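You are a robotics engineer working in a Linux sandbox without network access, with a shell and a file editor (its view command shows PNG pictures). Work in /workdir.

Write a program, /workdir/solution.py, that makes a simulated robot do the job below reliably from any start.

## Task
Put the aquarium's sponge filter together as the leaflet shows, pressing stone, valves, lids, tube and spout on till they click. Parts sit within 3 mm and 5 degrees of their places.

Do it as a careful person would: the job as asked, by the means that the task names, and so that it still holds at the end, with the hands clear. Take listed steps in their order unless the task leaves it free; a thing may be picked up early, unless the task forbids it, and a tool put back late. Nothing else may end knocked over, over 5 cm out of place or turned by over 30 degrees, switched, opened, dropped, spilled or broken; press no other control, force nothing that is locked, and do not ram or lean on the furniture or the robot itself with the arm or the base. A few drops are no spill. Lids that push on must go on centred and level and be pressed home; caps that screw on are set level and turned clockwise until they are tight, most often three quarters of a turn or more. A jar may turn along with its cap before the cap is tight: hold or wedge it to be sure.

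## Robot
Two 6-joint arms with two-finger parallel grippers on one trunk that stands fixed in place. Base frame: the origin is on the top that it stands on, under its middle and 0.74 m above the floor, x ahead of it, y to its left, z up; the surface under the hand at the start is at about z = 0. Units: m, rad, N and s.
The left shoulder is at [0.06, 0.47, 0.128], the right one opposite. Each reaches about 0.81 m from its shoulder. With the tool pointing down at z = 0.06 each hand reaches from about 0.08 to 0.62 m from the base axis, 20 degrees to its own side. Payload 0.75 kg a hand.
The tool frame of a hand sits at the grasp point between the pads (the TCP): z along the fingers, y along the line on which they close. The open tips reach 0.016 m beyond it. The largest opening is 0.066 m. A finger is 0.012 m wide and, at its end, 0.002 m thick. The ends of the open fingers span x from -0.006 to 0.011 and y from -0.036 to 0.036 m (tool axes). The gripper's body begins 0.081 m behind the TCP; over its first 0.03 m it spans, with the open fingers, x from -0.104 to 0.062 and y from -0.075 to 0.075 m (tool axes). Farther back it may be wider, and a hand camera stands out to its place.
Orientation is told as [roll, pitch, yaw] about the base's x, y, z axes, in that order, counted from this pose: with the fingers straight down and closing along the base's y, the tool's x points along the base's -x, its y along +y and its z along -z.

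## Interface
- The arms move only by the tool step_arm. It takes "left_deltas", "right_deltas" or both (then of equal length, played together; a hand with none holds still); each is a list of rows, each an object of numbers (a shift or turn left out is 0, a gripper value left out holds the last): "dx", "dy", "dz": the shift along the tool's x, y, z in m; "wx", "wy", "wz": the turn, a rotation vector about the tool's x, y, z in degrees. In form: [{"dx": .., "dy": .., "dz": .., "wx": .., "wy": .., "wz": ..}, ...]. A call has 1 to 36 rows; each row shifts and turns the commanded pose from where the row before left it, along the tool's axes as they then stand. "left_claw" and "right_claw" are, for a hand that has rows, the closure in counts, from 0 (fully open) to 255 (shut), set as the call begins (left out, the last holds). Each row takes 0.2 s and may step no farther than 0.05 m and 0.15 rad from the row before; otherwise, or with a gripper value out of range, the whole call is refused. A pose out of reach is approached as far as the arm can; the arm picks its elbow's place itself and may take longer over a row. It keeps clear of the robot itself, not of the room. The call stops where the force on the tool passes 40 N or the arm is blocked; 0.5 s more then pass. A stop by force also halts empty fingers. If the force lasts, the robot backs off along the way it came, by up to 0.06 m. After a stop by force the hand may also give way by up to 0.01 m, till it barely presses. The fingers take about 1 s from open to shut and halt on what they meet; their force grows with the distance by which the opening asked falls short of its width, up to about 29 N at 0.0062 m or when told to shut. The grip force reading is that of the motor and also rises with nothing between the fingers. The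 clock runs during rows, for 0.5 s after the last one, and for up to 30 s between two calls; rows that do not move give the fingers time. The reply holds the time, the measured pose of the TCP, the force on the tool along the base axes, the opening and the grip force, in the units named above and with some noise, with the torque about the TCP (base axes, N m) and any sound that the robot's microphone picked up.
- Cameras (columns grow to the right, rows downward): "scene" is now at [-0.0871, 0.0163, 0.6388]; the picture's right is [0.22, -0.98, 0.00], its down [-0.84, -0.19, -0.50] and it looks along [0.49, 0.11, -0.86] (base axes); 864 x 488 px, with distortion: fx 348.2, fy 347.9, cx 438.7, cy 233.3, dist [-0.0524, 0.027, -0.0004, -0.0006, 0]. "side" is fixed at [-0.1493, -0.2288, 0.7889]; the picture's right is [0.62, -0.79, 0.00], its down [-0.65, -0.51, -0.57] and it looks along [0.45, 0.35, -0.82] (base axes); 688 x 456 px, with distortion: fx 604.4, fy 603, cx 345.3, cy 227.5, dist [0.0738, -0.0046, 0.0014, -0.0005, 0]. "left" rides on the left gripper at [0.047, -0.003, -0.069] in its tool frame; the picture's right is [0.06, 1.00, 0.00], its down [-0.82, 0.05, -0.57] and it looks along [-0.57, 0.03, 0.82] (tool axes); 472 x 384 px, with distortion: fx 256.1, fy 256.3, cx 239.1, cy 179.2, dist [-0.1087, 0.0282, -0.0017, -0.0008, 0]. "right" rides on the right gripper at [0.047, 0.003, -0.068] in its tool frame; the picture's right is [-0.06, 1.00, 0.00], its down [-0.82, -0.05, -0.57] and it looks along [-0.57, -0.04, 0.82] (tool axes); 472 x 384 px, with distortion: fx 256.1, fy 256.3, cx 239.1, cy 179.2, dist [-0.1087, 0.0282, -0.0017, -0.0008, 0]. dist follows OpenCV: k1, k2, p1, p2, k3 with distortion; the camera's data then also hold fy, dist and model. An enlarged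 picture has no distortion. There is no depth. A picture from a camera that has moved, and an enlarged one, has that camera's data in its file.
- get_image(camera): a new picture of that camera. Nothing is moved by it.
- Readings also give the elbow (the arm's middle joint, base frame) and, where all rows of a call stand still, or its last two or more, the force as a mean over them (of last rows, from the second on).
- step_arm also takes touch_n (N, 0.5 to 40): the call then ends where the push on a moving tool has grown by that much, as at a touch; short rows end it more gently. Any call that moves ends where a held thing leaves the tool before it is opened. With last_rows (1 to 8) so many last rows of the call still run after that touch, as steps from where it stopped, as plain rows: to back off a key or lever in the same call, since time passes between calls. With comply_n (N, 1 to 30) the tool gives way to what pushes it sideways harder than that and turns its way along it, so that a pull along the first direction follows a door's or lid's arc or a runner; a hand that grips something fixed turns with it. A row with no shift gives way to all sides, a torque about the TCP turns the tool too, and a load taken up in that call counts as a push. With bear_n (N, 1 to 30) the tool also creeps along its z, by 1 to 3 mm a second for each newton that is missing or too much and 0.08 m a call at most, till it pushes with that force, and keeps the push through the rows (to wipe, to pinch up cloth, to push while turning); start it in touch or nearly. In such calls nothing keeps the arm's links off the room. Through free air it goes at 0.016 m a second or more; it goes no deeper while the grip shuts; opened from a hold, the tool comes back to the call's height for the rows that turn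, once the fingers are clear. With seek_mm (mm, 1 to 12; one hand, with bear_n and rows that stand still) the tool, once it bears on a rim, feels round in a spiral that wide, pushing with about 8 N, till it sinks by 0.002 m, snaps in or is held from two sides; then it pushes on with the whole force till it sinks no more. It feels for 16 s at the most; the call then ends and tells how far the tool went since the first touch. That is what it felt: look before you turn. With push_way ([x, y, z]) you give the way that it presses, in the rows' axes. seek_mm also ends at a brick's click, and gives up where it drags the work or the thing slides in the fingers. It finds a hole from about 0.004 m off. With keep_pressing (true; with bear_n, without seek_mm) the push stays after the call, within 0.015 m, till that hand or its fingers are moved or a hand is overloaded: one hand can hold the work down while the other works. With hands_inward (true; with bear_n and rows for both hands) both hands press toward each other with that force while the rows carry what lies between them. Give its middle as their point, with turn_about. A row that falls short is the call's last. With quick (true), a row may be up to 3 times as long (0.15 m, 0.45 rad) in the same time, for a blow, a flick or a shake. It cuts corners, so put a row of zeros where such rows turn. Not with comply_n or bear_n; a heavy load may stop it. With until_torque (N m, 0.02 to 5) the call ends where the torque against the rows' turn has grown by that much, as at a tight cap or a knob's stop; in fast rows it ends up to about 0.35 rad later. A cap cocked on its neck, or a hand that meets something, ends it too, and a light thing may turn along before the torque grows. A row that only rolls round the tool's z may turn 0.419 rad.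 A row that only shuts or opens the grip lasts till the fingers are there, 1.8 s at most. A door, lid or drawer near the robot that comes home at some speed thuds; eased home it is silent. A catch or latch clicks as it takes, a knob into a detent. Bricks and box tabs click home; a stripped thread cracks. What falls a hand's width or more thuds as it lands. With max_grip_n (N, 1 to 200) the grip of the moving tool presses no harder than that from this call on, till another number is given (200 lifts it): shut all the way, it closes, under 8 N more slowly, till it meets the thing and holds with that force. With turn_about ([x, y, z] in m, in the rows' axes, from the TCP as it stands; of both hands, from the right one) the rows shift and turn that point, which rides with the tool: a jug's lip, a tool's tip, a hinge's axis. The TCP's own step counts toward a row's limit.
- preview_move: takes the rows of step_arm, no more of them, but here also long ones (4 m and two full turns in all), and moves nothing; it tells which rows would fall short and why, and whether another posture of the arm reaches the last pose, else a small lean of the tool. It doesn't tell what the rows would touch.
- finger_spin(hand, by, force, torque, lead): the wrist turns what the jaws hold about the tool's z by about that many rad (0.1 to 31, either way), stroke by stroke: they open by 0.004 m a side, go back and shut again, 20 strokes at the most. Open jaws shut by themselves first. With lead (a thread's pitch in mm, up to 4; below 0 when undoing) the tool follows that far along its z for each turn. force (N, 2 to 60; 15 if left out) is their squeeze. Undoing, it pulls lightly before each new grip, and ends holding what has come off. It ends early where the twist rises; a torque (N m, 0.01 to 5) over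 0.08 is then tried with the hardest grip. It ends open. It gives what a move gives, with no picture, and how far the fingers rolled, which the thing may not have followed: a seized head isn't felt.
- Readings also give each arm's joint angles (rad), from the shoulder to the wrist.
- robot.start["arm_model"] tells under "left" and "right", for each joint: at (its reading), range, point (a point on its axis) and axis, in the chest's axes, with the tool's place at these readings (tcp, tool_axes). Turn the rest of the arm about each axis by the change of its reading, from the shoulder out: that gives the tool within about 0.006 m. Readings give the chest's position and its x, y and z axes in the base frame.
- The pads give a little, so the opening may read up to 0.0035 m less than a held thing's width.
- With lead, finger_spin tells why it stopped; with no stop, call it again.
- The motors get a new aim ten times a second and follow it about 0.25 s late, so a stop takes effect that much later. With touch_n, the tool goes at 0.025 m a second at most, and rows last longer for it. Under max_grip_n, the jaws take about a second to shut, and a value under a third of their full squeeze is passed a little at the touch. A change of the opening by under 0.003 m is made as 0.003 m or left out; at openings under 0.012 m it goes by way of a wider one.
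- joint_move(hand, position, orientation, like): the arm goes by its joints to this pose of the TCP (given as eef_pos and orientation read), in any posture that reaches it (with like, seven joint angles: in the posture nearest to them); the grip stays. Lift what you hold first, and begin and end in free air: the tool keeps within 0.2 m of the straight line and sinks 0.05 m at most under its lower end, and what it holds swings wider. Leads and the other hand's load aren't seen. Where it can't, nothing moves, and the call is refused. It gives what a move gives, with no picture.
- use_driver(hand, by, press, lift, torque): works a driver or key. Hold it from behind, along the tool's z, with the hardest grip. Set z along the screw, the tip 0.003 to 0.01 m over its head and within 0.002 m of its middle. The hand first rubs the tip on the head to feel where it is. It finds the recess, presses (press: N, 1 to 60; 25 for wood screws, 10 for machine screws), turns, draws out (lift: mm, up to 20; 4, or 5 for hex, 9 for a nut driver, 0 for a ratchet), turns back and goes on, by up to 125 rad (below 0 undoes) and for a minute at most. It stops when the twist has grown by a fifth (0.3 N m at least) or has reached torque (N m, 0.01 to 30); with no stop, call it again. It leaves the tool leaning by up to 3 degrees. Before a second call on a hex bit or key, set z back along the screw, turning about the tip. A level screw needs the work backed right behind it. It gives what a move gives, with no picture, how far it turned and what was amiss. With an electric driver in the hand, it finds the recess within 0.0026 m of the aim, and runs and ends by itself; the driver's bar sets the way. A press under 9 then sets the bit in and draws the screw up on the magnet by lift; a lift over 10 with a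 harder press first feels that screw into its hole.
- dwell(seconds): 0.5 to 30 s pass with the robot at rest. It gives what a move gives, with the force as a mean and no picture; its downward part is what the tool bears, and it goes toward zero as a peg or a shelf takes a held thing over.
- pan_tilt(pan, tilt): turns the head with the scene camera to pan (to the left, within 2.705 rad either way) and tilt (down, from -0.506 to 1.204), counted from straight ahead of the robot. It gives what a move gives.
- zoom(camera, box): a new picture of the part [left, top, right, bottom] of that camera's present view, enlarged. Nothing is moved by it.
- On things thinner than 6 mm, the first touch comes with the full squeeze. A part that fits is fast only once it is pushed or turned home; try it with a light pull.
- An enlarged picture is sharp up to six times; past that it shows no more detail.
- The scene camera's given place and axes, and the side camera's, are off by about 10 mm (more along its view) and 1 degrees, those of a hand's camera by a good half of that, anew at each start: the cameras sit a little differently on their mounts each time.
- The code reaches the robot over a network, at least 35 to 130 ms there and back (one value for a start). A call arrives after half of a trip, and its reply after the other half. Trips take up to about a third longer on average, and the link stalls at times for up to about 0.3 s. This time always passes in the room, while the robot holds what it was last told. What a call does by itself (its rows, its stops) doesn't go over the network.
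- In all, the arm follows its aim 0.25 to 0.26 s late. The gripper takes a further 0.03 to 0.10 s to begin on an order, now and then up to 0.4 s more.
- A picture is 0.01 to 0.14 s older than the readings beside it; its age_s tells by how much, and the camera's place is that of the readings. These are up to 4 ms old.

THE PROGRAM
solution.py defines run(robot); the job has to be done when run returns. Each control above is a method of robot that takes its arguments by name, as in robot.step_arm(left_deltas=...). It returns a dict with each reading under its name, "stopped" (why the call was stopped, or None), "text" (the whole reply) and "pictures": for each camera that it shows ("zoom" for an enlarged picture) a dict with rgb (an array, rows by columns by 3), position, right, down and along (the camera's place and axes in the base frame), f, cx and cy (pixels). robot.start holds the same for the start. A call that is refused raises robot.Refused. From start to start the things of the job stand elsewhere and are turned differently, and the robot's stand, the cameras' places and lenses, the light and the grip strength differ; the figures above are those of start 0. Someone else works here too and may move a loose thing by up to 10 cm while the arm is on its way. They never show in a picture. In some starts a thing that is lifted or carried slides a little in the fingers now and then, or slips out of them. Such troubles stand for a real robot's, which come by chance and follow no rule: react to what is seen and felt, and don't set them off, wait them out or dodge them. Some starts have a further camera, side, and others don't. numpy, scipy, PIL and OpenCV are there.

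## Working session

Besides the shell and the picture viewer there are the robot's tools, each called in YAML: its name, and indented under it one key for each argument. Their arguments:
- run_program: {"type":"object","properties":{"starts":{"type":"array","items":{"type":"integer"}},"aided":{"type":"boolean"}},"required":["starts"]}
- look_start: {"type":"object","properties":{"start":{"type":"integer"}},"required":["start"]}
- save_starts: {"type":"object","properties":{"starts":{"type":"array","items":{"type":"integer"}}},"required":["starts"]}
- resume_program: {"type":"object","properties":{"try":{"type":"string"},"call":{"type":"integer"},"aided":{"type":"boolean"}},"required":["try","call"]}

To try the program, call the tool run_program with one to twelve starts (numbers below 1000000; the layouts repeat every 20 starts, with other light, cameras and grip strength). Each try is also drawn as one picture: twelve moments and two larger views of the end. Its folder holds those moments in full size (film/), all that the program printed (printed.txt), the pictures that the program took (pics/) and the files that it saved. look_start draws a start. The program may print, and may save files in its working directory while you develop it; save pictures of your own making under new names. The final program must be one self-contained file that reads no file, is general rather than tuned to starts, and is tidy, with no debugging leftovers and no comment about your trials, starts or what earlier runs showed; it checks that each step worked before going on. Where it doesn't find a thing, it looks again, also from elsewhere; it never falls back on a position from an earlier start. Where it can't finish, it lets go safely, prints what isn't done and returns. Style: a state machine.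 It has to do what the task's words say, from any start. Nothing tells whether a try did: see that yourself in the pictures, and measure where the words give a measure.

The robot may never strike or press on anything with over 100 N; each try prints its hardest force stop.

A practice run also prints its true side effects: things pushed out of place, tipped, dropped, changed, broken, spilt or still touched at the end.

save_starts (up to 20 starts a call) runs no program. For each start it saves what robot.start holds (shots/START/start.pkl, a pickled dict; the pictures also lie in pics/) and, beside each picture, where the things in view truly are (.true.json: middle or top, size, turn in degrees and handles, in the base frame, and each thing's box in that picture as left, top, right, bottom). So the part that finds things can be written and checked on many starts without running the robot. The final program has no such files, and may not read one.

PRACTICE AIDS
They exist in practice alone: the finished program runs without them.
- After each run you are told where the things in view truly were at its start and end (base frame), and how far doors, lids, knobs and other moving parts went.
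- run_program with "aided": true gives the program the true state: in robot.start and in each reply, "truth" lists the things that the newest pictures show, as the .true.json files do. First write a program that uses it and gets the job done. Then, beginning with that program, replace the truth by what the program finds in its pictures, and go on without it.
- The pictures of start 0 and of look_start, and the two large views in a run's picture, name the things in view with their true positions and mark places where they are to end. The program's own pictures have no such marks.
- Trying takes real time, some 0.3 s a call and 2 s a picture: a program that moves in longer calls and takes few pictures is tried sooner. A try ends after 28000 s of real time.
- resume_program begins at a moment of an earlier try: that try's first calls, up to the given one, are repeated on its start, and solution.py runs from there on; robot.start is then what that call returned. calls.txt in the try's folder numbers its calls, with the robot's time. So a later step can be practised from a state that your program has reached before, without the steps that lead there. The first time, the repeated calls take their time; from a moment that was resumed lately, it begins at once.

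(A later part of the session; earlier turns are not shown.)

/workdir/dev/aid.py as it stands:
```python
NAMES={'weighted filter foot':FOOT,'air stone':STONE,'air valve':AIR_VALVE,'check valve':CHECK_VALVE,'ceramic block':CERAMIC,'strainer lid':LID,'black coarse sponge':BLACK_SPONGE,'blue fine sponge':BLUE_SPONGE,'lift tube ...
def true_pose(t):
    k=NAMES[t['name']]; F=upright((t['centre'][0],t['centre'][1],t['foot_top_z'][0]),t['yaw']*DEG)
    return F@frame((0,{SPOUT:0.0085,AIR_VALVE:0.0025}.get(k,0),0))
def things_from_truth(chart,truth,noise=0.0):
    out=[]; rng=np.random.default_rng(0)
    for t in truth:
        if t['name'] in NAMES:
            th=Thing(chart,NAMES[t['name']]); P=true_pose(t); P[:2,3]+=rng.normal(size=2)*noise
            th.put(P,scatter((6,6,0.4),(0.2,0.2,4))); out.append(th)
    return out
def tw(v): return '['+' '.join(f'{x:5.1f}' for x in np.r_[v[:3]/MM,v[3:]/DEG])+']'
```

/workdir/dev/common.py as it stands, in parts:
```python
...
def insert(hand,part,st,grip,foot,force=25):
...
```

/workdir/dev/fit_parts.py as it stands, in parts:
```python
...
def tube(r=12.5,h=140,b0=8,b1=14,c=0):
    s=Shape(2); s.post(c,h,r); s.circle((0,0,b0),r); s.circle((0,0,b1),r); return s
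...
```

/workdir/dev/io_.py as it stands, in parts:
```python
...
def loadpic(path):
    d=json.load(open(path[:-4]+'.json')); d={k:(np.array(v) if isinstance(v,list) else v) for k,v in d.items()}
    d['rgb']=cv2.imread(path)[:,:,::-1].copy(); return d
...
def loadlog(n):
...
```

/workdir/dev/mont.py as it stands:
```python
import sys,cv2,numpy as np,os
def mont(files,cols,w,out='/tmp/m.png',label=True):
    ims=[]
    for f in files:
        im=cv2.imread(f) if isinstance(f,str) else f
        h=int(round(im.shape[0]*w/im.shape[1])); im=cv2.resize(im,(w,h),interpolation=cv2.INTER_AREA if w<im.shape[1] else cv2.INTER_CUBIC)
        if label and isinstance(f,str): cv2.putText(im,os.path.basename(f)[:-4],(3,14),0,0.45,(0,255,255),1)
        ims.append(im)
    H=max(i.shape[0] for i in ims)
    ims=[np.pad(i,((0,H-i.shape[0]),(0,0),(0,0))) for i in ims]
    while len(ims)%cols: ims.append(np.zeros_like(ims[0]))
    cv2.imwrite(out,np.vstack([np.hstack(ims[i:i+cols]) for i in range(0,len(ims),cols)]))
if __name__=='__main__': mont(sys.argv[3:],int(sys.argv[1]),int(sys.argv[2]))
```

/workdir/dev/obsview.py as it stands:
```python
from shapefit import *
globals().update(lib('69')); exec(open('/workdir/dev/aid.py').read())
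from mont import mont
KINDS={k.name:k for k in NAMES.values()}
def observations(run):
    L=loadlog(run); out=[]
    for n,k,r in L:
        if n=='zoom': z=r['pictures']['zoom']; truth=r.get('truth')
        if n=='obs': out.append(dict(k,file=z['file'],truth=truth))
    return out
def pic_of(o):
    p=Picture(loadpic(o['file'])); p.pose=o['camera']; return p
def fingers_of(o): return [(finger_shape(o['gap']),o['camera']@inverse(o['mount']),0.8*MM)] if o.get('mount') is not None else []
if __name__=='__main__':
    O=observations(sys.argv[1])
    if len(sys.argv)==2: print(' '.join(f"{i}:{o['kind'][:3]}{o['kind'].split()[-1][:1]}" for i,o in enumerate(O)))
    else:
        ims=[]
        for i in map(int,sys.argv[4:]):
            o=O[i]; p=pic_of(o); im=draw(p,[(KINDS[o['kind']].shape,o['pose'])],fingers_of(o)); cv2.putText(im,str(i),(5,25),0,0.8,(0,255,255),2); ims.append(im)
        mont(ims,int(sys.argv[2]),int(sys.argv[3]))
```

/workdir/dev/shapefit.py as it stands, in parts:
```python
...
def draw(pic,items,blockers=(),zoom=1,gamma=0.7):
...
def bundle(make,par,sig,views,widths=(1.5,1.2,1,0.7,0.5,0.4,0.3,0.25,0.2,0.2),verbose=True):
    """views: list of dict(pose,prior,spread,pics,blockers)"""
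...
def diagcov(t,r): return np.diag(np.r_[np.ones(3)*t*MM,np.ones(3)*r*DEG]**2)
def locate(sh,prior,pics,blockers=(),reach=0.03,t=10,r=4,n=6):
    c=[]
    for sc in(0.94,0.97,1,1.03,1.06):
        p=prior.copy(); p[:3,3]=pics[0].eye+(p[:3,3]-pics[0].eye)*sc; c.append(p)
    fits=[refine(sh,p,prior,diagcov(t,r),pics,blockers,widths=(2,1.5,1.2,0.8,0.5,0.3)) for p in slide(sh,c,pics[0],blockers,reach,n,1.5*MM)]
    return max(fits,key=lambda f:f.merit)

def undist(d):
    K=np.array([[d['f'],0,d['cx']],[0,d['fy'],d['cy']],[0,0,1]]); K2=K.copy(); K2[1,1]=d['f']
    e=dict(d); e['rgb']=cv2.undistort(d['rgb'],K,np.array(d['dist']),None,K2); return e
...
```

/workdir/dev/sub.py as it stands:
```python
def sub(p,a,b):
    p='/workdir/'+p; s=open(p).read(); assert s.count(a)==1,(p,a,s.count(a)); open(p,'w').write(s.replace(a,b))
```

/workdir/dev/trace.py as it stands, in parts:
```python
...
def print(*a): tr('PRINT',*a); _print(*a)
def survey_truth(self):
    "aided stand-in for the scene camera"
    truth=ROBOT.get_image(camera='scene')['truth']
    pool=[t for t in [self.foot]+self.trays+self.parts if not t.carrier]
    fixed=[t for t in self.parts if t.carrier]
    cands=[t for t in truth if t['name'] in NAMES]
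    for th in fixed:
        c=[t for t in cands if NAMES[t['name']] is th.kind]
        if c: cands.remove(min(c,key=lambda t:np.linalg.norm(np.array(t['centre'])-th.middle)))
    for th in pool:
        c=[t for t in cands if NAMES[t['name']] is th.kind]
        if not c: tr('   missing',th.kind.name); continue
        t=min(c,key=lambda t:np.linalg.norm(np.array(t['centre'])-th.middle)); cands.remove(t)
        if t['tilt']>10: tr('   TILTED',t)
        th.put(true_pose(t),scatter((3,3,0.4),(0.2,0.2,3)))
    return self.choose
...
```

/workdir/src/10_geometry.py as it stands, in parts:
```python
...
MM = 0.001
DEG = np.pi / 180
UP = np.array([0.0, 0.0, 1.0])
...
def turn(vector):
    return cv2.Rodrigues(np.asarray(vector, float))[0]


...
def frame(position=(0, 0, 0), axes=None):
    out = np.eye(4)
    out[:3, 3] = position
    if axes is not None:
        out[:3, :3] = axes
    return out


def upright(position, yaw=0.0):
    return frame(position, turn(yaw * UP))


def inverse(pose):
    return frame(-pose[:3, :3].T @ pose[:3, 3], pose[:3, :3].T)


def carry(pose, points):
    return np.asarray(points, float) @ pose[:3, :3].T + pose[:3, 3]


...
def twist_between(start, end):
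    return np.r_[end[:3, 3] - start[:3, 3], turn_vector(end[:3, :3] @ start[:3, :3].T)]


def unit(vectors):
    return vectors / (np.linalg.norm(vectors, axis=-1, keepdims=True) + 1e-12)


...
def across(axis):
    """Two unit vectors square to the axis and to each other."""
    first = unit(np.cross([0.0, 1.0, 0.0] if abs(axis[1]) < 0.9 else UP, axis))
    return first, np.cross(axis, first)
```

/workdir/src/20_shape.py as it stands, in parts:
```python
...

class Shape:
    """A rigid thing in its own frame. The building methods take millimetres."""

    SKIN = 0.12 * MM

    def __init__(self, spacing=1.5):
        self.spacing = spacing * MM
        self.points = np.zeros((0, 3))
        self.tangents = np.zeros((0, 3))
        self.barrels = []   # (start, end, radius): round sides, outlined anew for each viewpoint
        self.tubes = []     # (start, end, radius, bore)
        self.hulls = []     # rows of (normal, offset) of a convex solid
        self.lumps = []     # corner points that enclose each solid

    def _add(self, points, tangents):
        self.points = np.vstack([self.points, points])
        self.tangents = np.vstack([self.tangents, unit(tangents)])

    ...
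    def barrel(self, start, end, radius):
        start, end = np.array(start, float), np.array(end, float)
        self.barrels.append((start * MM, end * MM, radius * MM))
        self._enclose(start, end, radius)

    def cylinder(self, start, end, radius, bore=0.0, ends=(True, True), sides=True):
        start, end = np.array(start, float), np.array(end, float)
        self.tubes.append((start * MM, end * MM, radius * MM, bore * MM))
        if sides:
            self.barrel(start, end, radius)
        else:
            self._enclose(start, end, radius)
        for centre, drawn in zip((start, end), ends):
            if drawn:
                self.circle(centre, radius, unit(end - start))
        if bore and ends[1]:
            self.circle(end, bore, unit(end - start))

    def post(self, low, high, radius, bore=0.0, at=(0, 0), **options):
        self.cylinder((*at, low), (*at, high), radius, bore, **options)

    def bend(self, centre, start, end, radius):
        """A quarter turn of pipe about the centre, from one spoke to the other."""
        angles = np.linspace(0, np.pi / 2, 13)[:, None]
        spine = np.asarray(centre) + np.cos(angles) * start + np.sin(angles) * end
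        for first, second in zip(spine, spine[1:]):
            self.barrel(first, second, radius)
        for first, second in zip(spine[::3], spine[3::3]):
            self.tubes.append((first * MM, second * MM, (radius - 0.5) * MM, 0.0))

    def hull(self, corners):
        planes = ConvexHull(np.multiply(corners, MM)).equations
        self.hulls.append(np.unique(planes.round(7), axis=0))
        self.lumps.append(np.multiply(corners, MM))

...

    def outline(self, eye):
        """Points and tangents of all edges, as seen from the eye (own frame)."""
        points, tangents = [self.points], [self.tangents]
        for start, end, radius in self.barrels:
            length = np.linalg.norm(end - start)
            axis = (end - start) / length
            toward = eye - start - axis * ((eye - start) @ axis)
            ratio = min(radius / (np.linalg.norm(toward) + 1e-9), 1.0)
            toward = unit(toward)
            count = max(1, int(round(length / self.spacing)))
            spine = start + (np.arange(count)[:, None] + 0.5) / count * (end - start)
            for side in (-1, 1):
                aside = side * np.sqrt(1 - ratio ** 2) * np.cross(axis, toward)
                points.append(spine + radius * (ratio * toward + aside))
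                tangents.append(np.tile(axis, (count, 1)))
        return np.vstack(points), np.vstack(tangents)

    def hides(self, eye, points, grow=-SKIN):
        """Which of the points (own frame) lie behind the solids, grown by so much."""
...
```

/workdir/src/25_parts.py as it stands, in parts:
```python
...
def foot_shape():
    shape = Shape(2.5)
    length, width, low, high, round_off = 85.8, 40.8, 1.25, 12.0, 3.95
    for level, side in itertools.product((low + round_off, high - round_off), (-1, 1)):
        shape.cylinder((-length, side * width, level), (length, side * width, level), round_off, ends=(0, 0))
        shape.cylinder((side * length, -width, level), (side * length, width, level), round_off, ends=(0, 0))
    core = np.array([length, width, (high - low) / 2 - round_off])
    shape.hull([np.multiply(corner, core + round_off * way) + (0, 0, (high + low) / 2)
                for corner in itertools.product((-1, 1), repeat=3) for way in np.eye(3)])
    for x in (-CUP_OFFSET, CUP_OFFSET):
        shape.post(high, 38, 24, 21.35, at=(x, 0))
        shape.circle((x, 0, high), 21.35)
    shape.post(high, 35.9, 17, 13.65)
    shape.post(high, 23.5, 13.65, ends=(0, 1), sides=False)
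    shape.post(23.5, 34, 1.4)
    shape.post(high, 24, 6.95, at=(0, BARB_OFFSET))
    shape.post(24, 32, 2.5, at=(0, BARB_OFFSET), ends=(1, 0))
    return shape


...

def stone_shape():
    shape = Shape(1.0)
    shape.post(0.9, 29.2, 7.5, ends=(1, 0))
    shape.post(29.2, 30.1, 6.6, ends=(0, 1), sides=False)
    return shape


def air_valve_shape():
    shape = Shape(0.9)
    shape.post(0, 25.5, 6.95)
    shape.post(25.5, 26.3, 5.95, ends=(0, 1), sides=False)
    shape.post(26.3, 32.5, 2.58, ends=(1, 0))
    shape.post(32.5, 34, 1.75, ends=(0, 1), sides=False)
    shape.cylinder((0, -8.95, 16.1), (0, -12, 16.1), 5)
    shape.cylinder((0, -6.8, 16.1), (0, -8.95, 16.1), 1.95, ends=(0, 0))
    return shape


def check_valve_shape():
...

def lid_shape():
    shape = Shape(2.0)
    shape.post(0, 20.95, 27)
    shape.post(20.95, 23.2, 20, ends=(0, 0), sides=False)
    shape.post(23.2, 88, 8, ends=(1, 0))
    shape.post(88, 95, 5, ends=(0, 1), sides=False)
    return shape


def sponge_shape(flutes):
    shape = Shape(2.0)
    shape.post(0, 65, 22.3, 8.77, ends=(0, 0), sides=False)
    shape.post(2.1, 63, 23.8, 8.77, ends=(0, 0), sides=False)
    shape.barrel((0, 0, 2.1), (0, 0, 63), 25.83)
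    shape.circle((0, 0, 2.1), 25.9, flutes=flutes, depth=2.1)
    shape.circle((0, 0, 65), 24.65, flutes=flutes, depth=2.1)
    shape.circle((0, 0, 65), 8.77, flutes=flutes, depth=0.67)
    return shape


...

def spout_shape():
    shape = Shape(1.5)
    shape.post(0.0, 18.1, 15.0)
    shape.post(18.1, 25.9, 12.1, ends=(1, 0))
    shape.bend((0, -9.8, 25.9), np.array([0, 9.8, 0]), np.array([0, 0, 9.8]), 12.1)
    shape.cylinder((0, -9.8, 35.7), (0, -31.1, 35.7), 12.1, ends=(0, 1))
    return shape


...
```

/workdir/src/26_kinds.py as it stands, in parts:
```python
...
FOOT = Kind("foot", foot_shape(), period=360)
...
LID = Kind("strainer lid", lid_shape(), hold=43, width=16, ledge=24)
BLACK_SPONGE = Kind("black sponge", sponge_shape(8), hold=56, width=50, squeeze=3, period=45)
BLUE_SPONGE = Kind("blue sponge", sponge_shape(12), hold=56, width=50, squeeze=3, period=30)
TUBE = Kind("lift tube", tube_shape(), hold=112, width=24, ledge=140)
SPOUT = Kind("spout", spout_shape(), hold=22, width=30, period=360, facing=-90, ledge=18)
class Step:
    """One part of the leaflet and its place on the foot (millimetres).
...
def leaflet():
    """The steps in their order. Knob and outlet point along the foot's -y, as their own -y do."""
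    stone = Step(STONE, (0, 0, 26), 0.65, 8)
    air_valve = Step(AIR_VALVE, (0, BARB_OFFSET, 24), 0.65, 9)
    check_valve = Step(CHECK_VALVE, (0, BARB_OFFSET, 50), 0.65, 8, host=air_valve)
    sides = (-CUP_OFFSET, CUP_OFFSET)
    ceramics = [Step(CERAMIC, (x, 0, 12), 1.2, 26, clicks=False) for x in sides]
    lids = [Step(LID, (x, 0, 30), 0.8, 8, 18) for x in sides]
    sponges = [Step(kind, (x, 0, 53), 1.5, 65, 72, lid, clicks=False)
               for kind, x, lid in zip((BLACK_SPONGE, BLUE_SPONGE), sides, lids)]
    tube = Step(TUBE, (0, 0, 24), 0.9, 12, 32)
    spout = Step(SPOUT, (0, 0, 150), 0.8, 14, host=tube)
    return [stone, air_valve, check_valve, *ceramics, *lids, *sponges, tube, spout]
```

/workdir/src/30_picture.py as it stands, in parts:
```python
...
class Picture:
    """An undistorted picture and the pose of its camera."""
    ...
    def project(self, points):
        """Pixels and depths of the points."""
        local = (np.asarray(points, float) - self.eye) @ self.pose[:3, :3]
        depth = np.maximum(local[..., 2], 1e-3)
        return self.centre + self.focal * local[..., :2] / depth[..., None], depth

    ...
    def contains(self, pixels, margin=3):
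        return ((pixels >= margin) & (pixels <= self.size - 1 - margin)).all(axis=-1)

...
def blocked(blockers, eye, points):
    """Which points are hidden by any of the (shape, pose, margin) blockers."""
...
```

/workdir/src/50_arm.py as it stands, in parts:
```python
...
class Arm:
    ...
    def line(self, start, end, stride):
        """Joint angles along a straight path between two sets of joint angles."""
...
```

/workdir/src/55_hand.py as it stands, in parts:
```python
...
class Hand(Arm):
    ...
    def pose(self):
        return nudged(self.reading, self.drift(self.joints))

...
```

View /tmp/m.png

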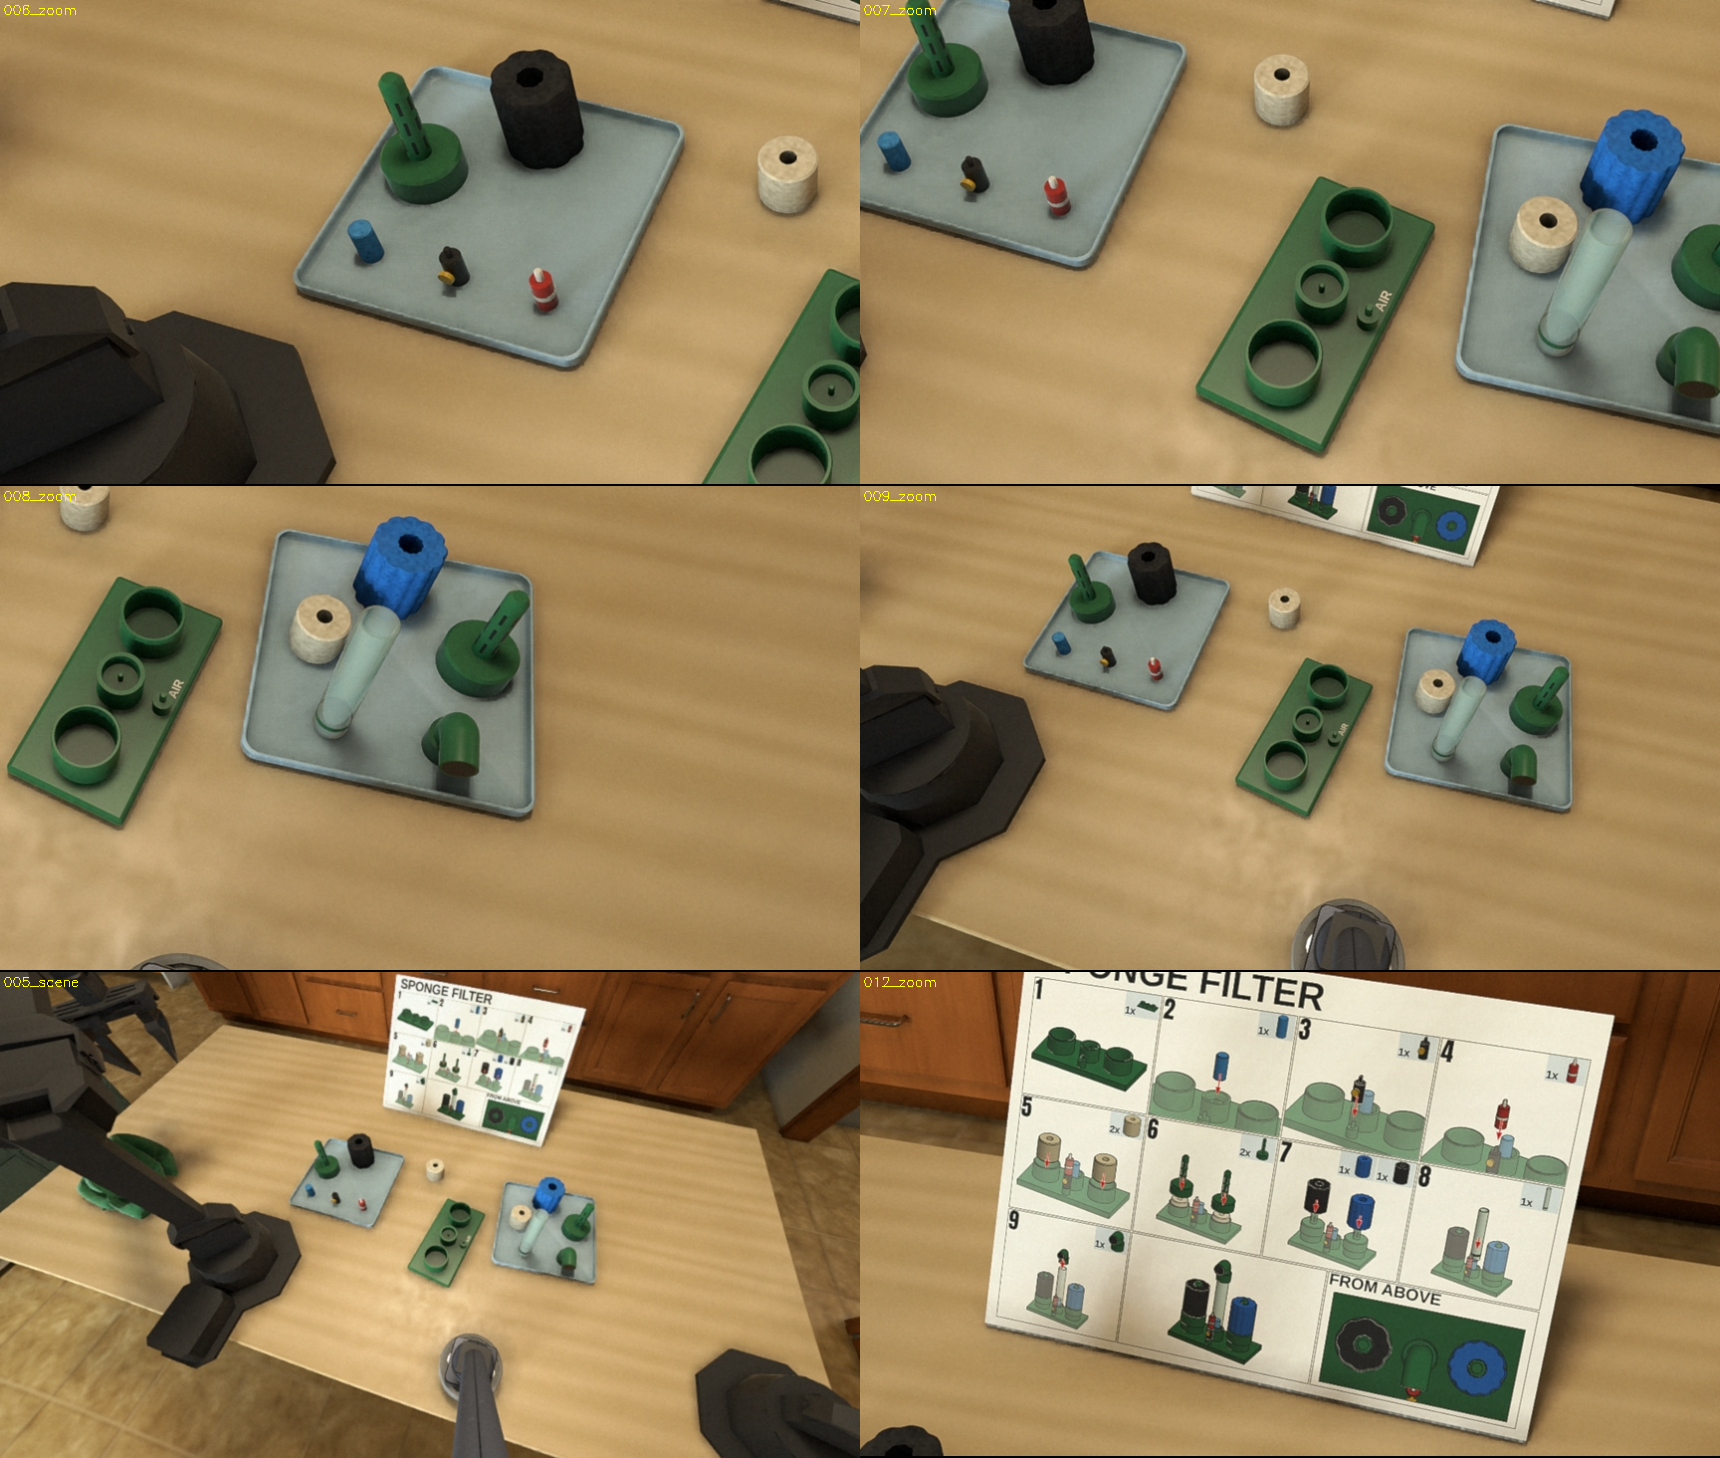

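```bash
cd /workdir; tail -3 runs/008_start23/printed.txt | cut -c1-300; python3 dev/mont.py 3 620 runs/008_start2[1245789]/pics/009_zoom.png runs/008_start2[25]/pics/012_zoom.png; ls shots/0 shots/0/pics; python3 -c "
import json
d=json.load(open('/workdir/shots/0/pics/000_scene.true.json')); print(d[:2] if isinstance(d,list) else d)
for t in d: 
    if 'leaflet' in t['name'] or 'tray' in t['name']: print(t)"
```

```text
Refused: row 4 steps farther than a row can; nothing moved
shots/0:
pics
start.pkl

shots/0/pics:
000_left.json
000_left.png
000_left.true.json
000_right.json
000_right.png
000_right.true.json
000_scene.json
000_scene.png
000_scene.true.json
000_side.json
000_side.png
000_side.true.json
{'time_s': 0.0, 'things': [{'name': 'weighted filter foot', 'centre': [0.22, 0.1, 0.019], 'size': [0.18, 0.09, 0.038], 'yaw': -10.0, 'tilt': 0, 'foot_top_z': [0.0, 0.038], 'box': [387, 214, 462, 303]}, {'name': 'ceramic block', 'centre': [0.374, 0.174, 0.018], 'size': [0.039, 0.039, 0.036], 'yaw': 22.0, 'tilt': 0, 'foot_top_z': [0.0, 0.036], 'box': [400, 175, 419, 199]}, {'name': 'black coarse sponge', 'centre': [0.362, 0.347, 0.037], 'size': [0.052, 0.052, 0.065], 'yaw': -90.0, 'tilt': 0, 'foot_top_z': [0.004, 0.069], 'box': [317, 154, 348, 191]}, {'name': 'ceramic block', 'centre': [0.306, -0.028, 0.022], 'size': [0.039, 0.039, 0.036], 'yaw': -86.0, 'tilt': 0, 'foot_top_z': [0.004, 0.04], 'box': [485, 215, 507, 240]}, {'name': 'blue fine sponge', 'centre': [0.366, -0.075, 0.037], 'size': [0.052, 0.052, 0.065], 'yaw': -86.0, 'tilt': 0, 'foot_top_z': [0.004, 0.069], 'box': [508, 185, 540, 223]}, {'name': 'strainer lid', 'centre': [0.312, 0.413, 0.052], 'size': [0.052, 0.052, 0.095], 'yaw': -90.0, 'tilt': 0, 'foot_top_z': [0.004, 0.099], 'box': [282, 164, 313, 204]}, {'name':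 'strainer lid', 'centre': [0.32, -0.144, 0.052], 'size': [0.052, 0.052, 0.095], 'yaw': -86.0, 'tilt': 0, 'foot_top_z': [0.004, 0.099], 'box': [538, 208, 569, 248]}, {'name': 'air stone', 'centre': [0.24, 0.417, 0.019], 'size': [0.014, 0.014, 0.03], 'yaw': -90.0, 'tilt': 0, 'foot_top_z': [0.004, 0.034], 'box': [277, 209, 289, 222]}, {'name': 'lift tube', 'centre': [0.242, -0.05, 0.074], 'size': [0.024, 0.024, 0.14], 'yaw': -86.0, 'tilt': 0, 'foot_top_z': [0.004, 0.144], 'box': [496, 217, 523, 266]}, {'name': 'outlet spout', 'centre': [0.239, -0.131, 0.028], 'size': [0.03, 0.047, 0.048], 'yaw': -86.0, 'tilt': 0, 'foot_top_z': [0.004, 0.052], 'box': [535, 253, 554, 276]}, {'name': 'air valve', 'centre': [0.237, 0.355, 0.021], 'size': [0.013, 0.018, 0.034], 'yaw': -90.0, 'tilt': 0, 'foot_top_z': [0.004, 0.038], 'box': [305, 215, 315, 227]}, {'name': 'check valve', 'centre': [0.24, 0.293, 0.023], 'size': [0.013, 0.013, 0.037], 'yaw': -90.0, 'tilt': 0, 'foot_top_z': [0.004, 0.041], 'box': [332, 220, 343, 233]}, {'name': 'rinsing tray', 'centre': [0.305, -0.086, 0.011], 'size': [0.2, 0.2, 0.022], 'yaw': -86.0, 'tilt': 0, 'foot_top_z': [0.0, 0.022], 'box': [471, 193, 575, 289]}, {'name': 'filter leaflet', 'centre': [0.635, 0.16, 0.133], 'size': [0.42, 0.193, 0.265], 'yaw': -93.0, 'tilt': 0, 'foot_top_z': [0.0, 0.265], 'box': [352, -13, 550, 157]}, {'name': 'small parts tray', 'centre': [0.3, 0.355, 0.006], 'size': [0.2, 0.2, 0.012], 'yaw': -90.0, 'tilt': 0, 'foot_top_z': [0.0, 0.012], 'box': [261, 161, 378, 249]}]}Traceback (most recent call last):
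  File "<string>", line 5, in <module>
    if 'leaflet' in t['name'] or 'tray' in t['name']: print(t)
                    ~^^^^^^^^
TypeError: string indices must be integers, not 'str'
```

View /tmp/m.png

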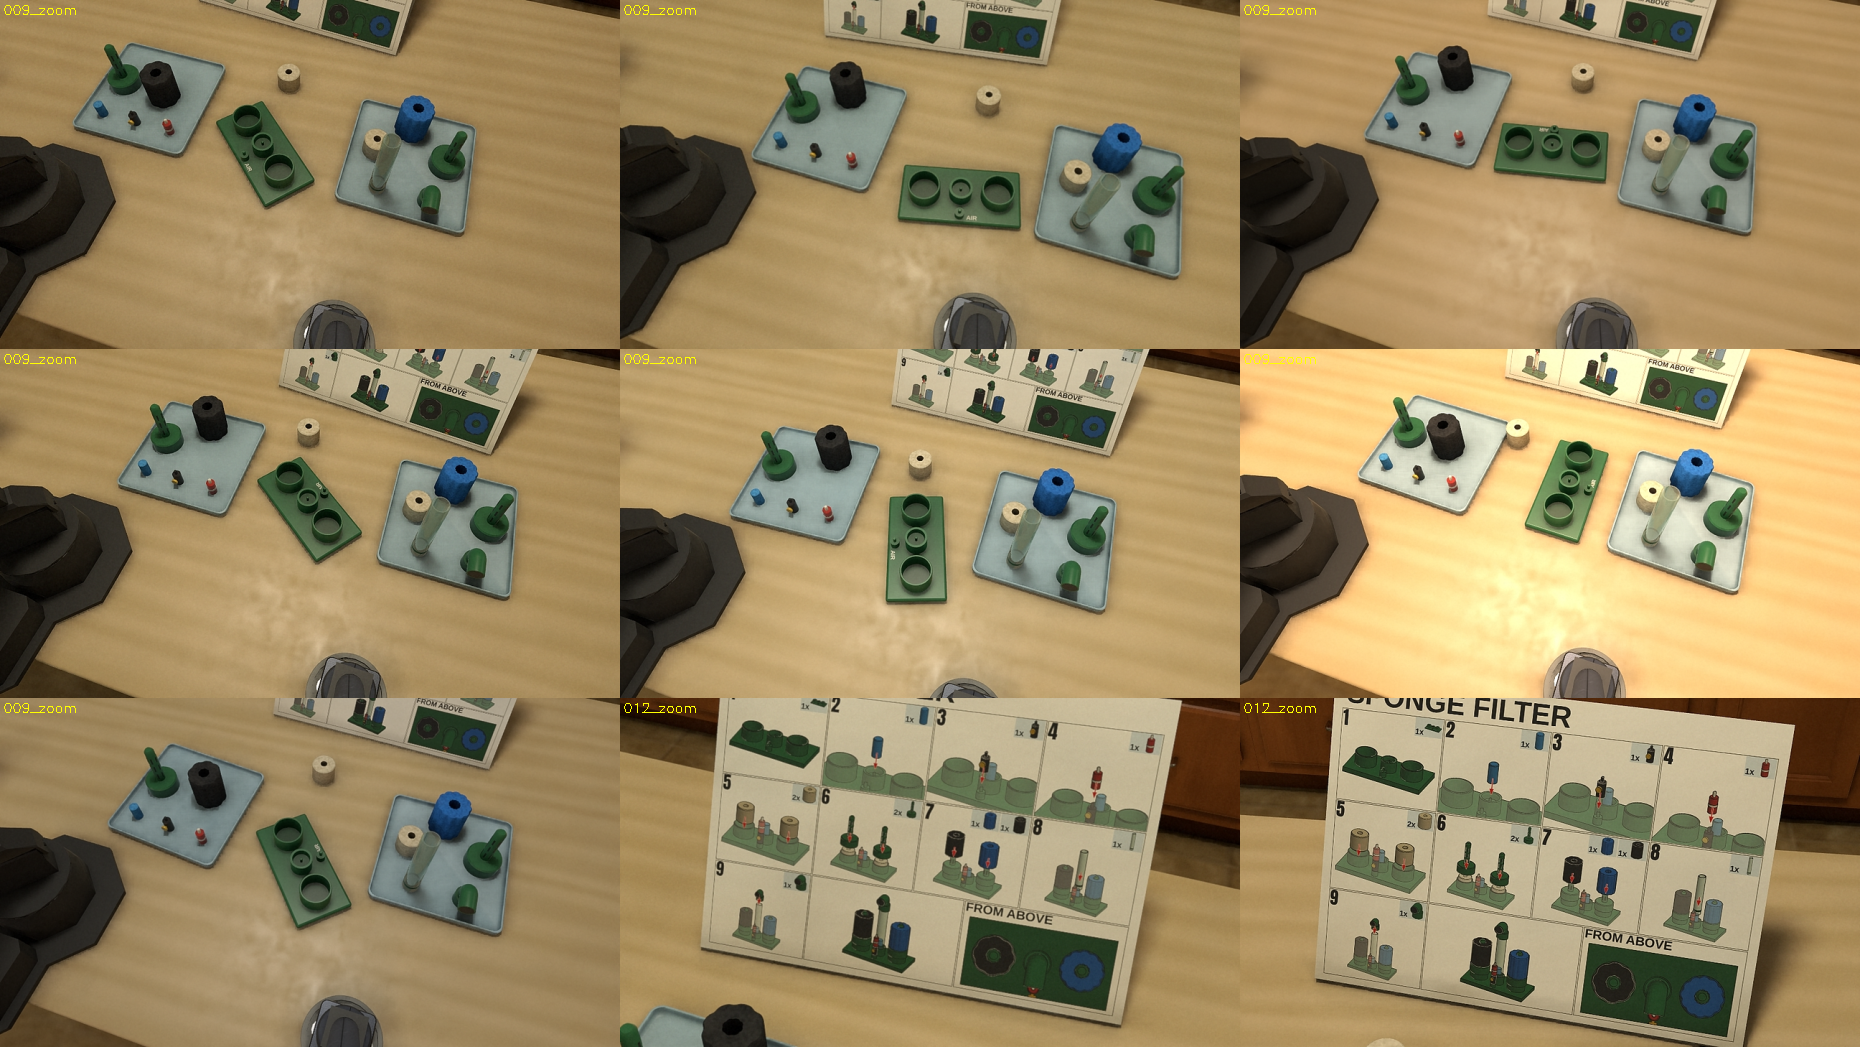

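```bash
cd /workdir; mkdir -p bak; cp -r src bak/src_015; cat > /tmp/ed2.py <<'EOF'
import sys; sys.path.insert(0,'/workdir/dev')
from sub import sub
sub('src/20_shape.py','''class Shape:
    """A rigid thing in its own frame. The building methods take millimetres."""

    SKIN = 0.12 * MM

    def __init__(self, spacing=1.5):
        self.spacing = spacing * MM
        self.points = np.zeros((0, 3))
        self.tangents = np.zeros((0, 3))
''','''GREEN, BLUE, RED, BLACK, PALE = range(5)


class Shape:
    """A rigid thing in its own frame. The building methods take millimetres."""

    SKIN = 0.12 * MM

    def __init__(self, spacing=1.5, paint=PALE):
        self.spacing, self.paint = spacing * MM, paint
        self.points, self.tangents = np.zeros((0, 3)), np.zeros((0, 3))   # on its edges
        self.specks, self.paints = np.zeros((0, 3)), np.zeros(0, int)     # on its faces
''')
sub('src/20_shape.py','''    def cylinder(self, start, end, radius, bore=0.0, ends=(True, True), sides=True):
        start, end = np.array(start, float), np.array(end, float)
''','''    def coat(self, start, end, radius, bore=0.0):
        """Scatter specks of the present paint over a cylinder's side and ends."""
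        length, spokes = np.linalg.norm(end - start), across(unit(end - start))
        index = np.arange(int(radius * (length + radius - bore) * (MM / self.spacing) ** 2) + 1)
        along = (index + 0.5) / len(index) * (length + radius - bore) - (radius - bore) / 2
        inside = np.clip(along, 0, length)
        ring = np.c_[np.cos(2.4 * index), np.sin(2.4 * index)] @ spokes * (radius - 2 * np.abs(along - inside))[:, None]
        self.specks = np.vstack([self.specks, (start + inside[:, None] / length * (end - start) + ring) * MM])
        self.paints = np.r_[self.paints, np.full(len(index), self.paint)]

    def cylinder(self, start, end, radius, bore=0.0, ends=(True, True), sides=True):
        start, end = np.array(start, float), np.array(end, float)
        self.coat(start, end, radius, bore)
''')
sub('src/20_shape.py','''            self.tubes.append((first * MM, second * MM, (radius - 0.5) * MM, 0.0))
''','''            self.tubes.append((first * MM, second * MM, (radius - 0.5) * MM, 0.0))
            self.coat(first, second, radius)
''')
sub('src/20_shape.py','''    def outline(self, eye):''','''    def join(self, other, pose):
        """Take in another shape, which stands at the pose."""
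        axes = pose[:3, :3]
        self._add(carry(pose, other.points), other.tangents @ axes.T)
        self.specks = np.vstack([self.specks, carry(pose, other.specks)])
        self.paints = np.r_[self.paints, other.paints]
        self.barrels += [(*carry(pose, barrel[:2]), *barrel[2:]) for barrel in other.barrels]
        self.tubes += [(*carry(pose, tube[:2]), *tube[2:]) for tube in other.tubes]
        self.hulls += [planes @ inverse(pose) for planes in other.hulls]
        self.lumps += [carry(pose, lump) for lump in other.lumps]

    def outline(self, eye):''')
p='src/25_parts.py'
sub(p,'''    shape = Shape(2.5)
''','''    shape = Shape(2.5, GREEN)
''')
sub(p,'''def stone_shape():
    shape = Shape(1.0)''','''def stone_shape():
    shape = Shape(1.0, BLUE)''')
sub(p,'''def air_valve_shape():
    shape = Shape(0.9)''','''def air_valve_shape():
    shape = Shape(0.9, BLACK)''')
sub(p,'''    shape.cylinder((0, -8.95, 16.1), (0, -12, 16.1), 5)
    shape.cylinder((0, -6.8, 16.1), (0, -8.95, 16.1), 1.95, ends=(0, 0))
''','''    shape.cylinder((0, -6.8, 16.1), (0, -8.95, 16.1), 1.95, ends=(0, 0))
    shape.paint = PALE
    shape.cylinder((0, -8.95, 16.1), (0, -12, 16.1), 5)
''')
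sub(p,'''    shape = Shape(0.9)
    shape.post(0.5, 27, 7)
    shape.post(11.9, 16.55, 7.3)
    shape.post(27, 28.1, 6, ends=(0, 1), sides=False)
''','''    shape = Shape(0.9, RED)
    shape.post(0.5, 27, 7)
    shape.post(27, 28.1, 6, ends=(0, 1), sides=False)
    shape.paint = PALE
    shape.post(11.9, 16.55, 7.3)
''')
sub(p,'''def lid_shape():
    shape = Shape(2.0)''','''def lid_shape():
    shape = Shape(2.0, GREEN)''')
sub(p,'''def sponge_shape(flutes):
    shape = Shape(2.0)''','''def sponge_shape(flutes, paint):
    shape = Shape(2.0, paint)''')
sub(p,'''def spout_shape():
    shape = Shape(1.5)''','''def spout_shape():
    shape = Shape(1.5, GREEN)''')
sub('src/26_kinds.py','sponge_shape(8)','sponge_shape(8, BLACK)')
sub('src/26_kinds.py','sponge_shape(12)','sponge_shape(12, BLUE)')
sub('src/26_kinds.py','Step(TUBE, (0, 0, 24), 0.9, 12, 32)','Step(TUBE, (0, 0, 26), 0.9, 10, 30)')
sub('src/26_kinds.py','Step(SPOUT, (0, 0, 150), 0.8, 14, host=tube)','Step(SPOUT, (0, 0, 152), 0.8, 14, host=tube)')
EOF
python3 /tmp/ed2.py; cat > dev/paints.py <<'EOF'
from obsview import *
import collections
S=collections.defaultdict(list)
def sample(tag,kind,pose,p,bl):
    sh=kind.shape; e=carry(inverse(pose),p.eye); w=carry(pose,sh.specks); px=p.project(w)[0]
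    k=p.contains(px)&~sh.hides(e,sh.specks)&~blocked(bl,p.eye,w)
    if k.sum()<5: return
    rgb=cv2.GaussianBlur(p.rgb,(0,0),1).astype(float); c=rgb[px[k,1].astype(int),px[k,0].astype(int)]
    ref=np.percentile(rgb.max(2)[::4,::4],90)
    for pa in set(sh.paints[k]):
        m=np.median(c[sh.paints[k]==pa],0); r,g,b=m/(m.sum()+15)
        S[tag,kind.name,pa].append((g-max(r,b),b-r,r-g,m.max()/ref))
for run in ('15_0','15_41','15_42','15_43'):
    for o in observations(run)[::2]:
        if o['ok']: sample('wrist',KINDS[o['kind']],o['pose'],pic_of(o),fingers_of(o)+[(KINDS[n].shape,P,0.0005) for n,P in o['others']])
for s in (20,21,22,24,25,27,28,29):
    L=loadlog(f'8_{s}'); z=[r for n,k,r in L if n=='zoom'][3]; p=Picture(loadpic(z['pictures']['zoom']['file']))
    T=[(NAMES[t['name']],true_pose(t)) for t in z['truth'] if t['name'] in NAMES]
    f=locate(FOOT.shape,[P for k,P in T if k is FOOT][0],[p],reach=0.04,t=12,r=2); D=f.pose@inverse([P for k,P in T if k is FOOT][0])
    out=[]
    for k,P in T:
        P=D@P; f=locate(k.shape,P,[p],reach=0.008,t=4,r=1); out.append(f'{k.name[:9]} {f.support:.2f}')
        sample('scene',k,f.pose,p,[])
    print(s,' '.join(out))
for k in sorted(S):
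    a=np.array(S[k]); print(f'{k[0]} {k[1]:14s} {k[2]} n={len(a):3d}',' '.join(f'{n}[{np.min(a[:,i]):5.2f} {np.median(a[:,i]):5.2f} {np.max(a[:,i]):5.2f}]' for i,n in enumerate(('g','b','r','v'))))
EOF
cd dev; python3 paints.py
```

```text
20 foot 0.78 ceramic b 0.77 black spo 0.80 ceramic b 0.77 blue spon 0.77 strainer  0.82 strainer  0.79 air stone 0.90 lift tube 0.66 spout 0.73 air valve 0.65 check val 0.70 small par 0.52
21 foot 0.80 ceramic b 0.74 black spo 0.80 ceramic b 0.61 blue spon 0.77 strainer  0.77 strainer  0.86 air stone 0.90 lift tube 0.71 spout 0.72 air valve 0.74 check val 0.82 small par 0.57
22 foot 0.76 ceramic b 0.70 black spo 0.79 ceramic b 0.72 blue spon 0.76 strainer  0.82 strainer  0.85 air stone 0.90 lift tube 0.69 spout 0.74 air valve 0.68 check val 0.74 small par 0.55
24 foot 0.76 ceramic b 0.72 black spo 0.82 ceramic b 0.71 blue spon 0.76 strainer  0.86 strainer  0.85 air stone 0.92 lift tube 0.74 spout 0.77 air valve 0.71 check val 0.80 small par 0.58
25 foot 0.78 ceramic b 0.77 black spo 0.78 ceramic b 0.70 blue spon 0.77 strainer  0.85 strainer  0.84 air stone 0.90 lift tube 0.74 spout 0.80 air valve 0.74 check val 0.80 small par 0.58
27 foot 0.81 ceramic b 0.70 black spo 0.79 ceramic b 0.65 blue spon 0.79 strainer  0.86 strainer  0.86 air stone 0.91 lift tube 0.75 spout 0.80 air valve 0.73 check val 0.79 small par 0.59
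28 foot 0.85 ceramic b 0.69 black spo 0.80 ceramic b 0.64 blue spon 0.79 strainer  0.85 strainer  0.89 air stone 0.91 lift tube 0.77 spout 0.83 air valve 0.76 check val 0.79 small par 0.58
29 foot 0.81 ceramic b 0.72 black spo 0.80 ceramic b 0.64 blue spon 0.78 strainer  0.79 strainer  0.86 air stone 0.90 lift tube 0.75 spout 0.74 air valve 0.68 check val 0.81 small par 0.58
scene air stone      1 n=  8 g[-0.08 -0.05 -0.03] b[ 0.12  0.16  0.19] r[-0.12 -0.11 -0.08] v[ 0.45  0.49  0.51]
scene air valve      3 n=  8 g[-0.02  0.00  0.03] b[-0.09 -0.06 -0.02] r[-0.03  0.00  0.02] v[ 0.23  0.27  0.31]
scene air valve      4 n=  8 g[-0.07 -0.06 -0.04] b[-0.25 -0.24 -0.22] r[ 0.04  0.06  0.07] v[ 0.57  0.63  0.68]
scene black sponge   3 n=  8 g[-0.04 -0.01  0.00] b[-0.09 -0.05 -0.03] r[ 0.00  0.01  0.04] v[ 0.10  0.11  0.15]
scene blue sponge    1 n=  8 g[-0.20 -0.18 -0.14] b[ 0.30  0.36  0.38] r[-0.19 -0.18 -0.16] v[ 0.41  0.47  0.76]
scene ceramic block  4 n= 16 g[-0.09 -0.03  0.01] b[-0.21 -0.11 -0.05] r[-0.01  0.03  0.09] v[ 0.54  0.64  0.89]
scene check valve    2 n=  8 g[-0.19 -0.15 -0.14] b[-0.24 -0.19 -0.16] r[ 0.14  0.15  0.19] v[ 0.53  0.58  0.63]
scene check valve    4 n=  8 g[-0.12 -0.06 -0.05] b[-0.17 -0.12 -0.08] r[ 0.05  0.06  0.12] v[ 0.65  0.69  0.81]
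scene foot           0 n=  8 g[ 0.08  0.11  0.12] b[-0.08 -0.04 -0.02] r[-0.12 -0.11 -0.08] v[ 0.39  0.44  0.46]
scene lift tube      4 n=  8 g[ 0.00  0.03  0.04] b[-0.07 -0.03  0.01] r[-0.04 -0.03 -0.00] v[ 0.53  0.60  0.75]
scene spout          0 n=  8 g[ 0.14  0.16  0.16] b[-0.03  0.00  0.03] r[-0.17 -0.16 -0.14] v[ 0.42  0.43  0.48]
scene strainer lid   0 n= 16 g[ 0.11  0.14  0.17] b[-0.03  0.01  0.04] r[-0.18 -0.16 -0.11] v[ 0.32  0.37  0.41]
wrist air stone      1 n=  8 g[-0.08 -0.07 -0.05] b[ 0.21  0.23  0.24] r[-0.17 -0.16 -0.15] v[ 0.34  0.42  0.47]
wrist air valve      3 n= 12 g[-0.01  0.01  0.16] b[-0.12 -0.03 -0.01] r[-0.16 -0.01  0.01] v[ 0.25  0.28  0.40]
wrist air valve      4 n= 12 g[-0.12 -0.11 -0.08] b[-0.40 -0.35 -0.30] r[ 0.08  0.11  0.12] v[ 0.59  0.83  1.33]
wrist black sponge   3 n= 16 g[-0.05 -0.02  0.00] b[-0.11 -0.07 -0.03] r[ 0.00  0.02  0.05] v[ 0.09  0.10  0.22]
wrist blue sponge    1 n= 12 g[-0.18 -0.17 -0.16] b[ 0.32  0.34  0.36] r[-0.18 -0.17 -0.16] v[ 0.38  0.49  0.69]
wrist ceramic block  4 n= 28 g[-0.07 -0.05 -0.03] b[-0.18 -0.14 -0.09] r[ 0.03  0.05  0.07] v[ 0.48  0.61  0.83]
wrist check valve    2 n= 12 g[-0.39 -0.21 -0.14] b[-0.45 -0.24 -0.17] r[ 0.14  0.21  0.39] v[ 0.45  0.61  0.92]
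wrist check valve    4 n= 12 g[-0.07 -0.04 -0.00] b[-0.13 -0.08 -0.04] r[ 0.00  0.04  0.07] v[ 0.53  0.72  1.00]
wrist foot           0 n=128 g[ 0.06  0.13  0.23] b[-0.10 -0.03  0.03] r[-0.25 -0.13 -0.06] v[ 0.18  0.32  0.58]
wrist lift tube      4 n= 14 g[-0.01  0.02  0.06] b[-0.09 -0.03 -0.02] r[-0.06 -0.02  0.01] v[ 0.55  0.66  0.77]
wrist spout          0 n= 24 g[-0.00  0.08  0.14] b[-0.15 -0.07  0.00] r[-0.14 -0.08  0.00] v[ 0.23  0.32  0.49]
wrist strainer lid   0 n= 37 g[ 0.06  0.12  0.20] b[-0.09 -0.02  0.05] r[-0.24 -0.12 -0.06] v[ 0.22  0.32  0.67]
```

```bash
cd /workdir/dev; cat > leaf.py <<'EOF'
from obsview import *
def board(w,l,lean,z0,y0):
    sh=Shape(8)
    P=lambda u,v:(u,y0+v*np.sin(lean*DEG),z0+v*np.cos(lean*DEG))
    c=[P(-w,0),P(w,0),P(w,l),P(-w,l)]
    for a,b in zip(c,c[1:]+c[:1]): sh.line(a,b)
    return sh
views=[]
for s in (20,21,22,24,25,27,28,29):
    L=loadlog(f'8_{s}'); z=[r for n,k,r in L if n=='get_image'][1]; p=Picture(undist(loadpic(z['pictures']['scene']['file'])))
    t=[t for t in L[0][2]['truth'] if 'leaflet' in t['name']][0]; P=upright((*t['centre'][:2],0),t['yaw']*DEG)
    f=locate(board(210,297,27,2,-95),P,[p],reach=0.04,t=12,r=2); print(s,t['centre'],t['yaw'],f.support,tw(twist_between(P,f.pose)))
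    views.append(dict(pose=f.pose,prior=P,spread=diagcov(12,1.2),pics=[p]))
par=bundle(board,dict(w=210,l=297,lean=27,z0=2,y0=-95),dict(l=10,lean=5),views,widths=(4,3,2,1.5,1,1))
ims=[]
for s,v in list(zip((20,21,22,24,25,27,28,29),views))[::6]:
    L=loadlog(f'8_{s}'); z=[r for n,k,r in L if n=='zoom'][4]; p=Picture(loadpic(z['pictures']['zoom']['file']))
    u,w=np.meshgrid(np.arange(-230,230,0.5),np.arange(310,-20,-0.5)); le=par['lean']*DEG
    px=p.project(carry(v['pose'],np.stack([u,-95+w*np.sin(le),2+w*np.cos(le)],-1)*MM))[0].astype(np.float32)
    im=cv2.remap(p.rgb[:,:,::-1],px,None,cv2.INTER_LINEAR)
    for x in range(-200,201,50): cv2.putText(im,'|'+str(x),(int((x+230)*2)-2,655),0,0.4,(0,255,255))
    for y in range(0,301,50): cv2.putText(im,'_'+str(y),(0,int((310-y)*2)),0,0.4,(0,255,255))
    ims.append(im)
mont(ims,2,920)
def tray(a,b,c,rim,z,a2=0):
    shape = Shape(5.0)
    for quarter in range(4):
        side = turn(quarter * np.pi / 2 * UP)
        for reach, level in ((a, rim), (b, rim), (c, z)):
            shape.line(side @ (-86, reach, level), side @ (86, reach, level))
        shape.hull([side @ (x, y, zz) for x in (-90, 90) for y in (97.0, 97.5) for zz in (0, rim-0.5)])
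    return shape
for name,rim in (('small parts tray',12),('rinsing tray',22)):
    views=[]
    for s in (20,21,22,24,25,27,28,29):
        L=loadlog(f'8_{s}'); z=[r for n,k,r in L if n=='zoom']; ps=[Picture(loadpic(a['pictures']['zoom']['file'])) for a in z[:3]]
        T={t['name']:true_pose(t) for t in L[0][2]['truth'] if t['name'] in NAMES}
        f=locate(FOOT.shape,T['weighted filter foot'],[ps[1]],reach=0.04,t=12,r=2); D=f.pose@inverse(T['weighted filter foot'])
        p=ps[0 if rim==12 else 2]; f=locate(tray(100,97,98.5,rim,0.5),D@T[name],[p],reach=0.01,t=3,r=1)
        views.append(dict(pose=f.pose,prior=D@T[name],spread=diagcov(2,0.7),pics=[p]))
    par=bundle(tray,dict(a=100,b=97,c=98.5,rim=rim,z=0.5),dict(a=2,b=2,c=2,rim=2),views,widths=(1.5,1,0.7,0.5,0.5))
    v=views[0]; cv2.imwrite(f'/tmp/t{rim}.png',draw(v['pics'][0],[(tray(**par),v['pose'])]))
mont(ims+['/tmp/t12.png','/tmp/t22.png'],2,920)
EOF
python3 leaf.py
```

```text
20 [0.635, 0.16, 0.133] -93.0 0.9181918308058301 [ -3.3  -5.3  14.3  -0.5   3.3  -1.1]
21 [0.634, 0.214, 0.133] -94.0 0.9479754020020175 [-12.7  25.5  10.0   0.5   3.1   0.3]
22 [0.553, 0.205, 0.133] -83.0 0.9219087131762741 [  3.6  -9.7  28.2  -1.1   2.8  -1.4]
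24 [0.622, 0.14, 0.133] -90.0 0.9346662956773952 [  2.8 -12.2  14.2  -0.9   2.7  -0.9]
25 [0.58, 0.053, 0.133] -96.0 0.9311445647001579 [ -4.5  -0.9   0.4   0.3   3.8  -1.5]
27 [0.592, 0.065, 0.133] -90.0 0.7927298397453564 [-15.5   7.5 -26.2   0.3   2.7  -0.1]
28 [0.599, 0.087, 0.133] -90.0 0.9186571004454749 [ -4.9   2.1  15.6   0.3   3.5  -1.1]
29 [0.618, 0.068, 0.133] -92.0 0.928135792256272 [ -0.8   5.4  21.0  -0.0   2.6  -0.9]
l=300.31±0.55  lean=29.23±0.56
support [0.98 0.96 0.96 0.98 0.96 0.77 0.98 0.97]
a=101.44±0.14  b=98.67±0.14  c=100.74±0.45  rim=10.74±0.86
support [0.6  0.71 0.67 0.63 0.67 0.69 0.73 0.79]
a=99.24±0.11  b=96.97±0.11  c=99.30±0.15  rim=16.07±0.28
support [0.8  0.87 0.8  0.89 0.88 0.91 0.9  0.91]
```

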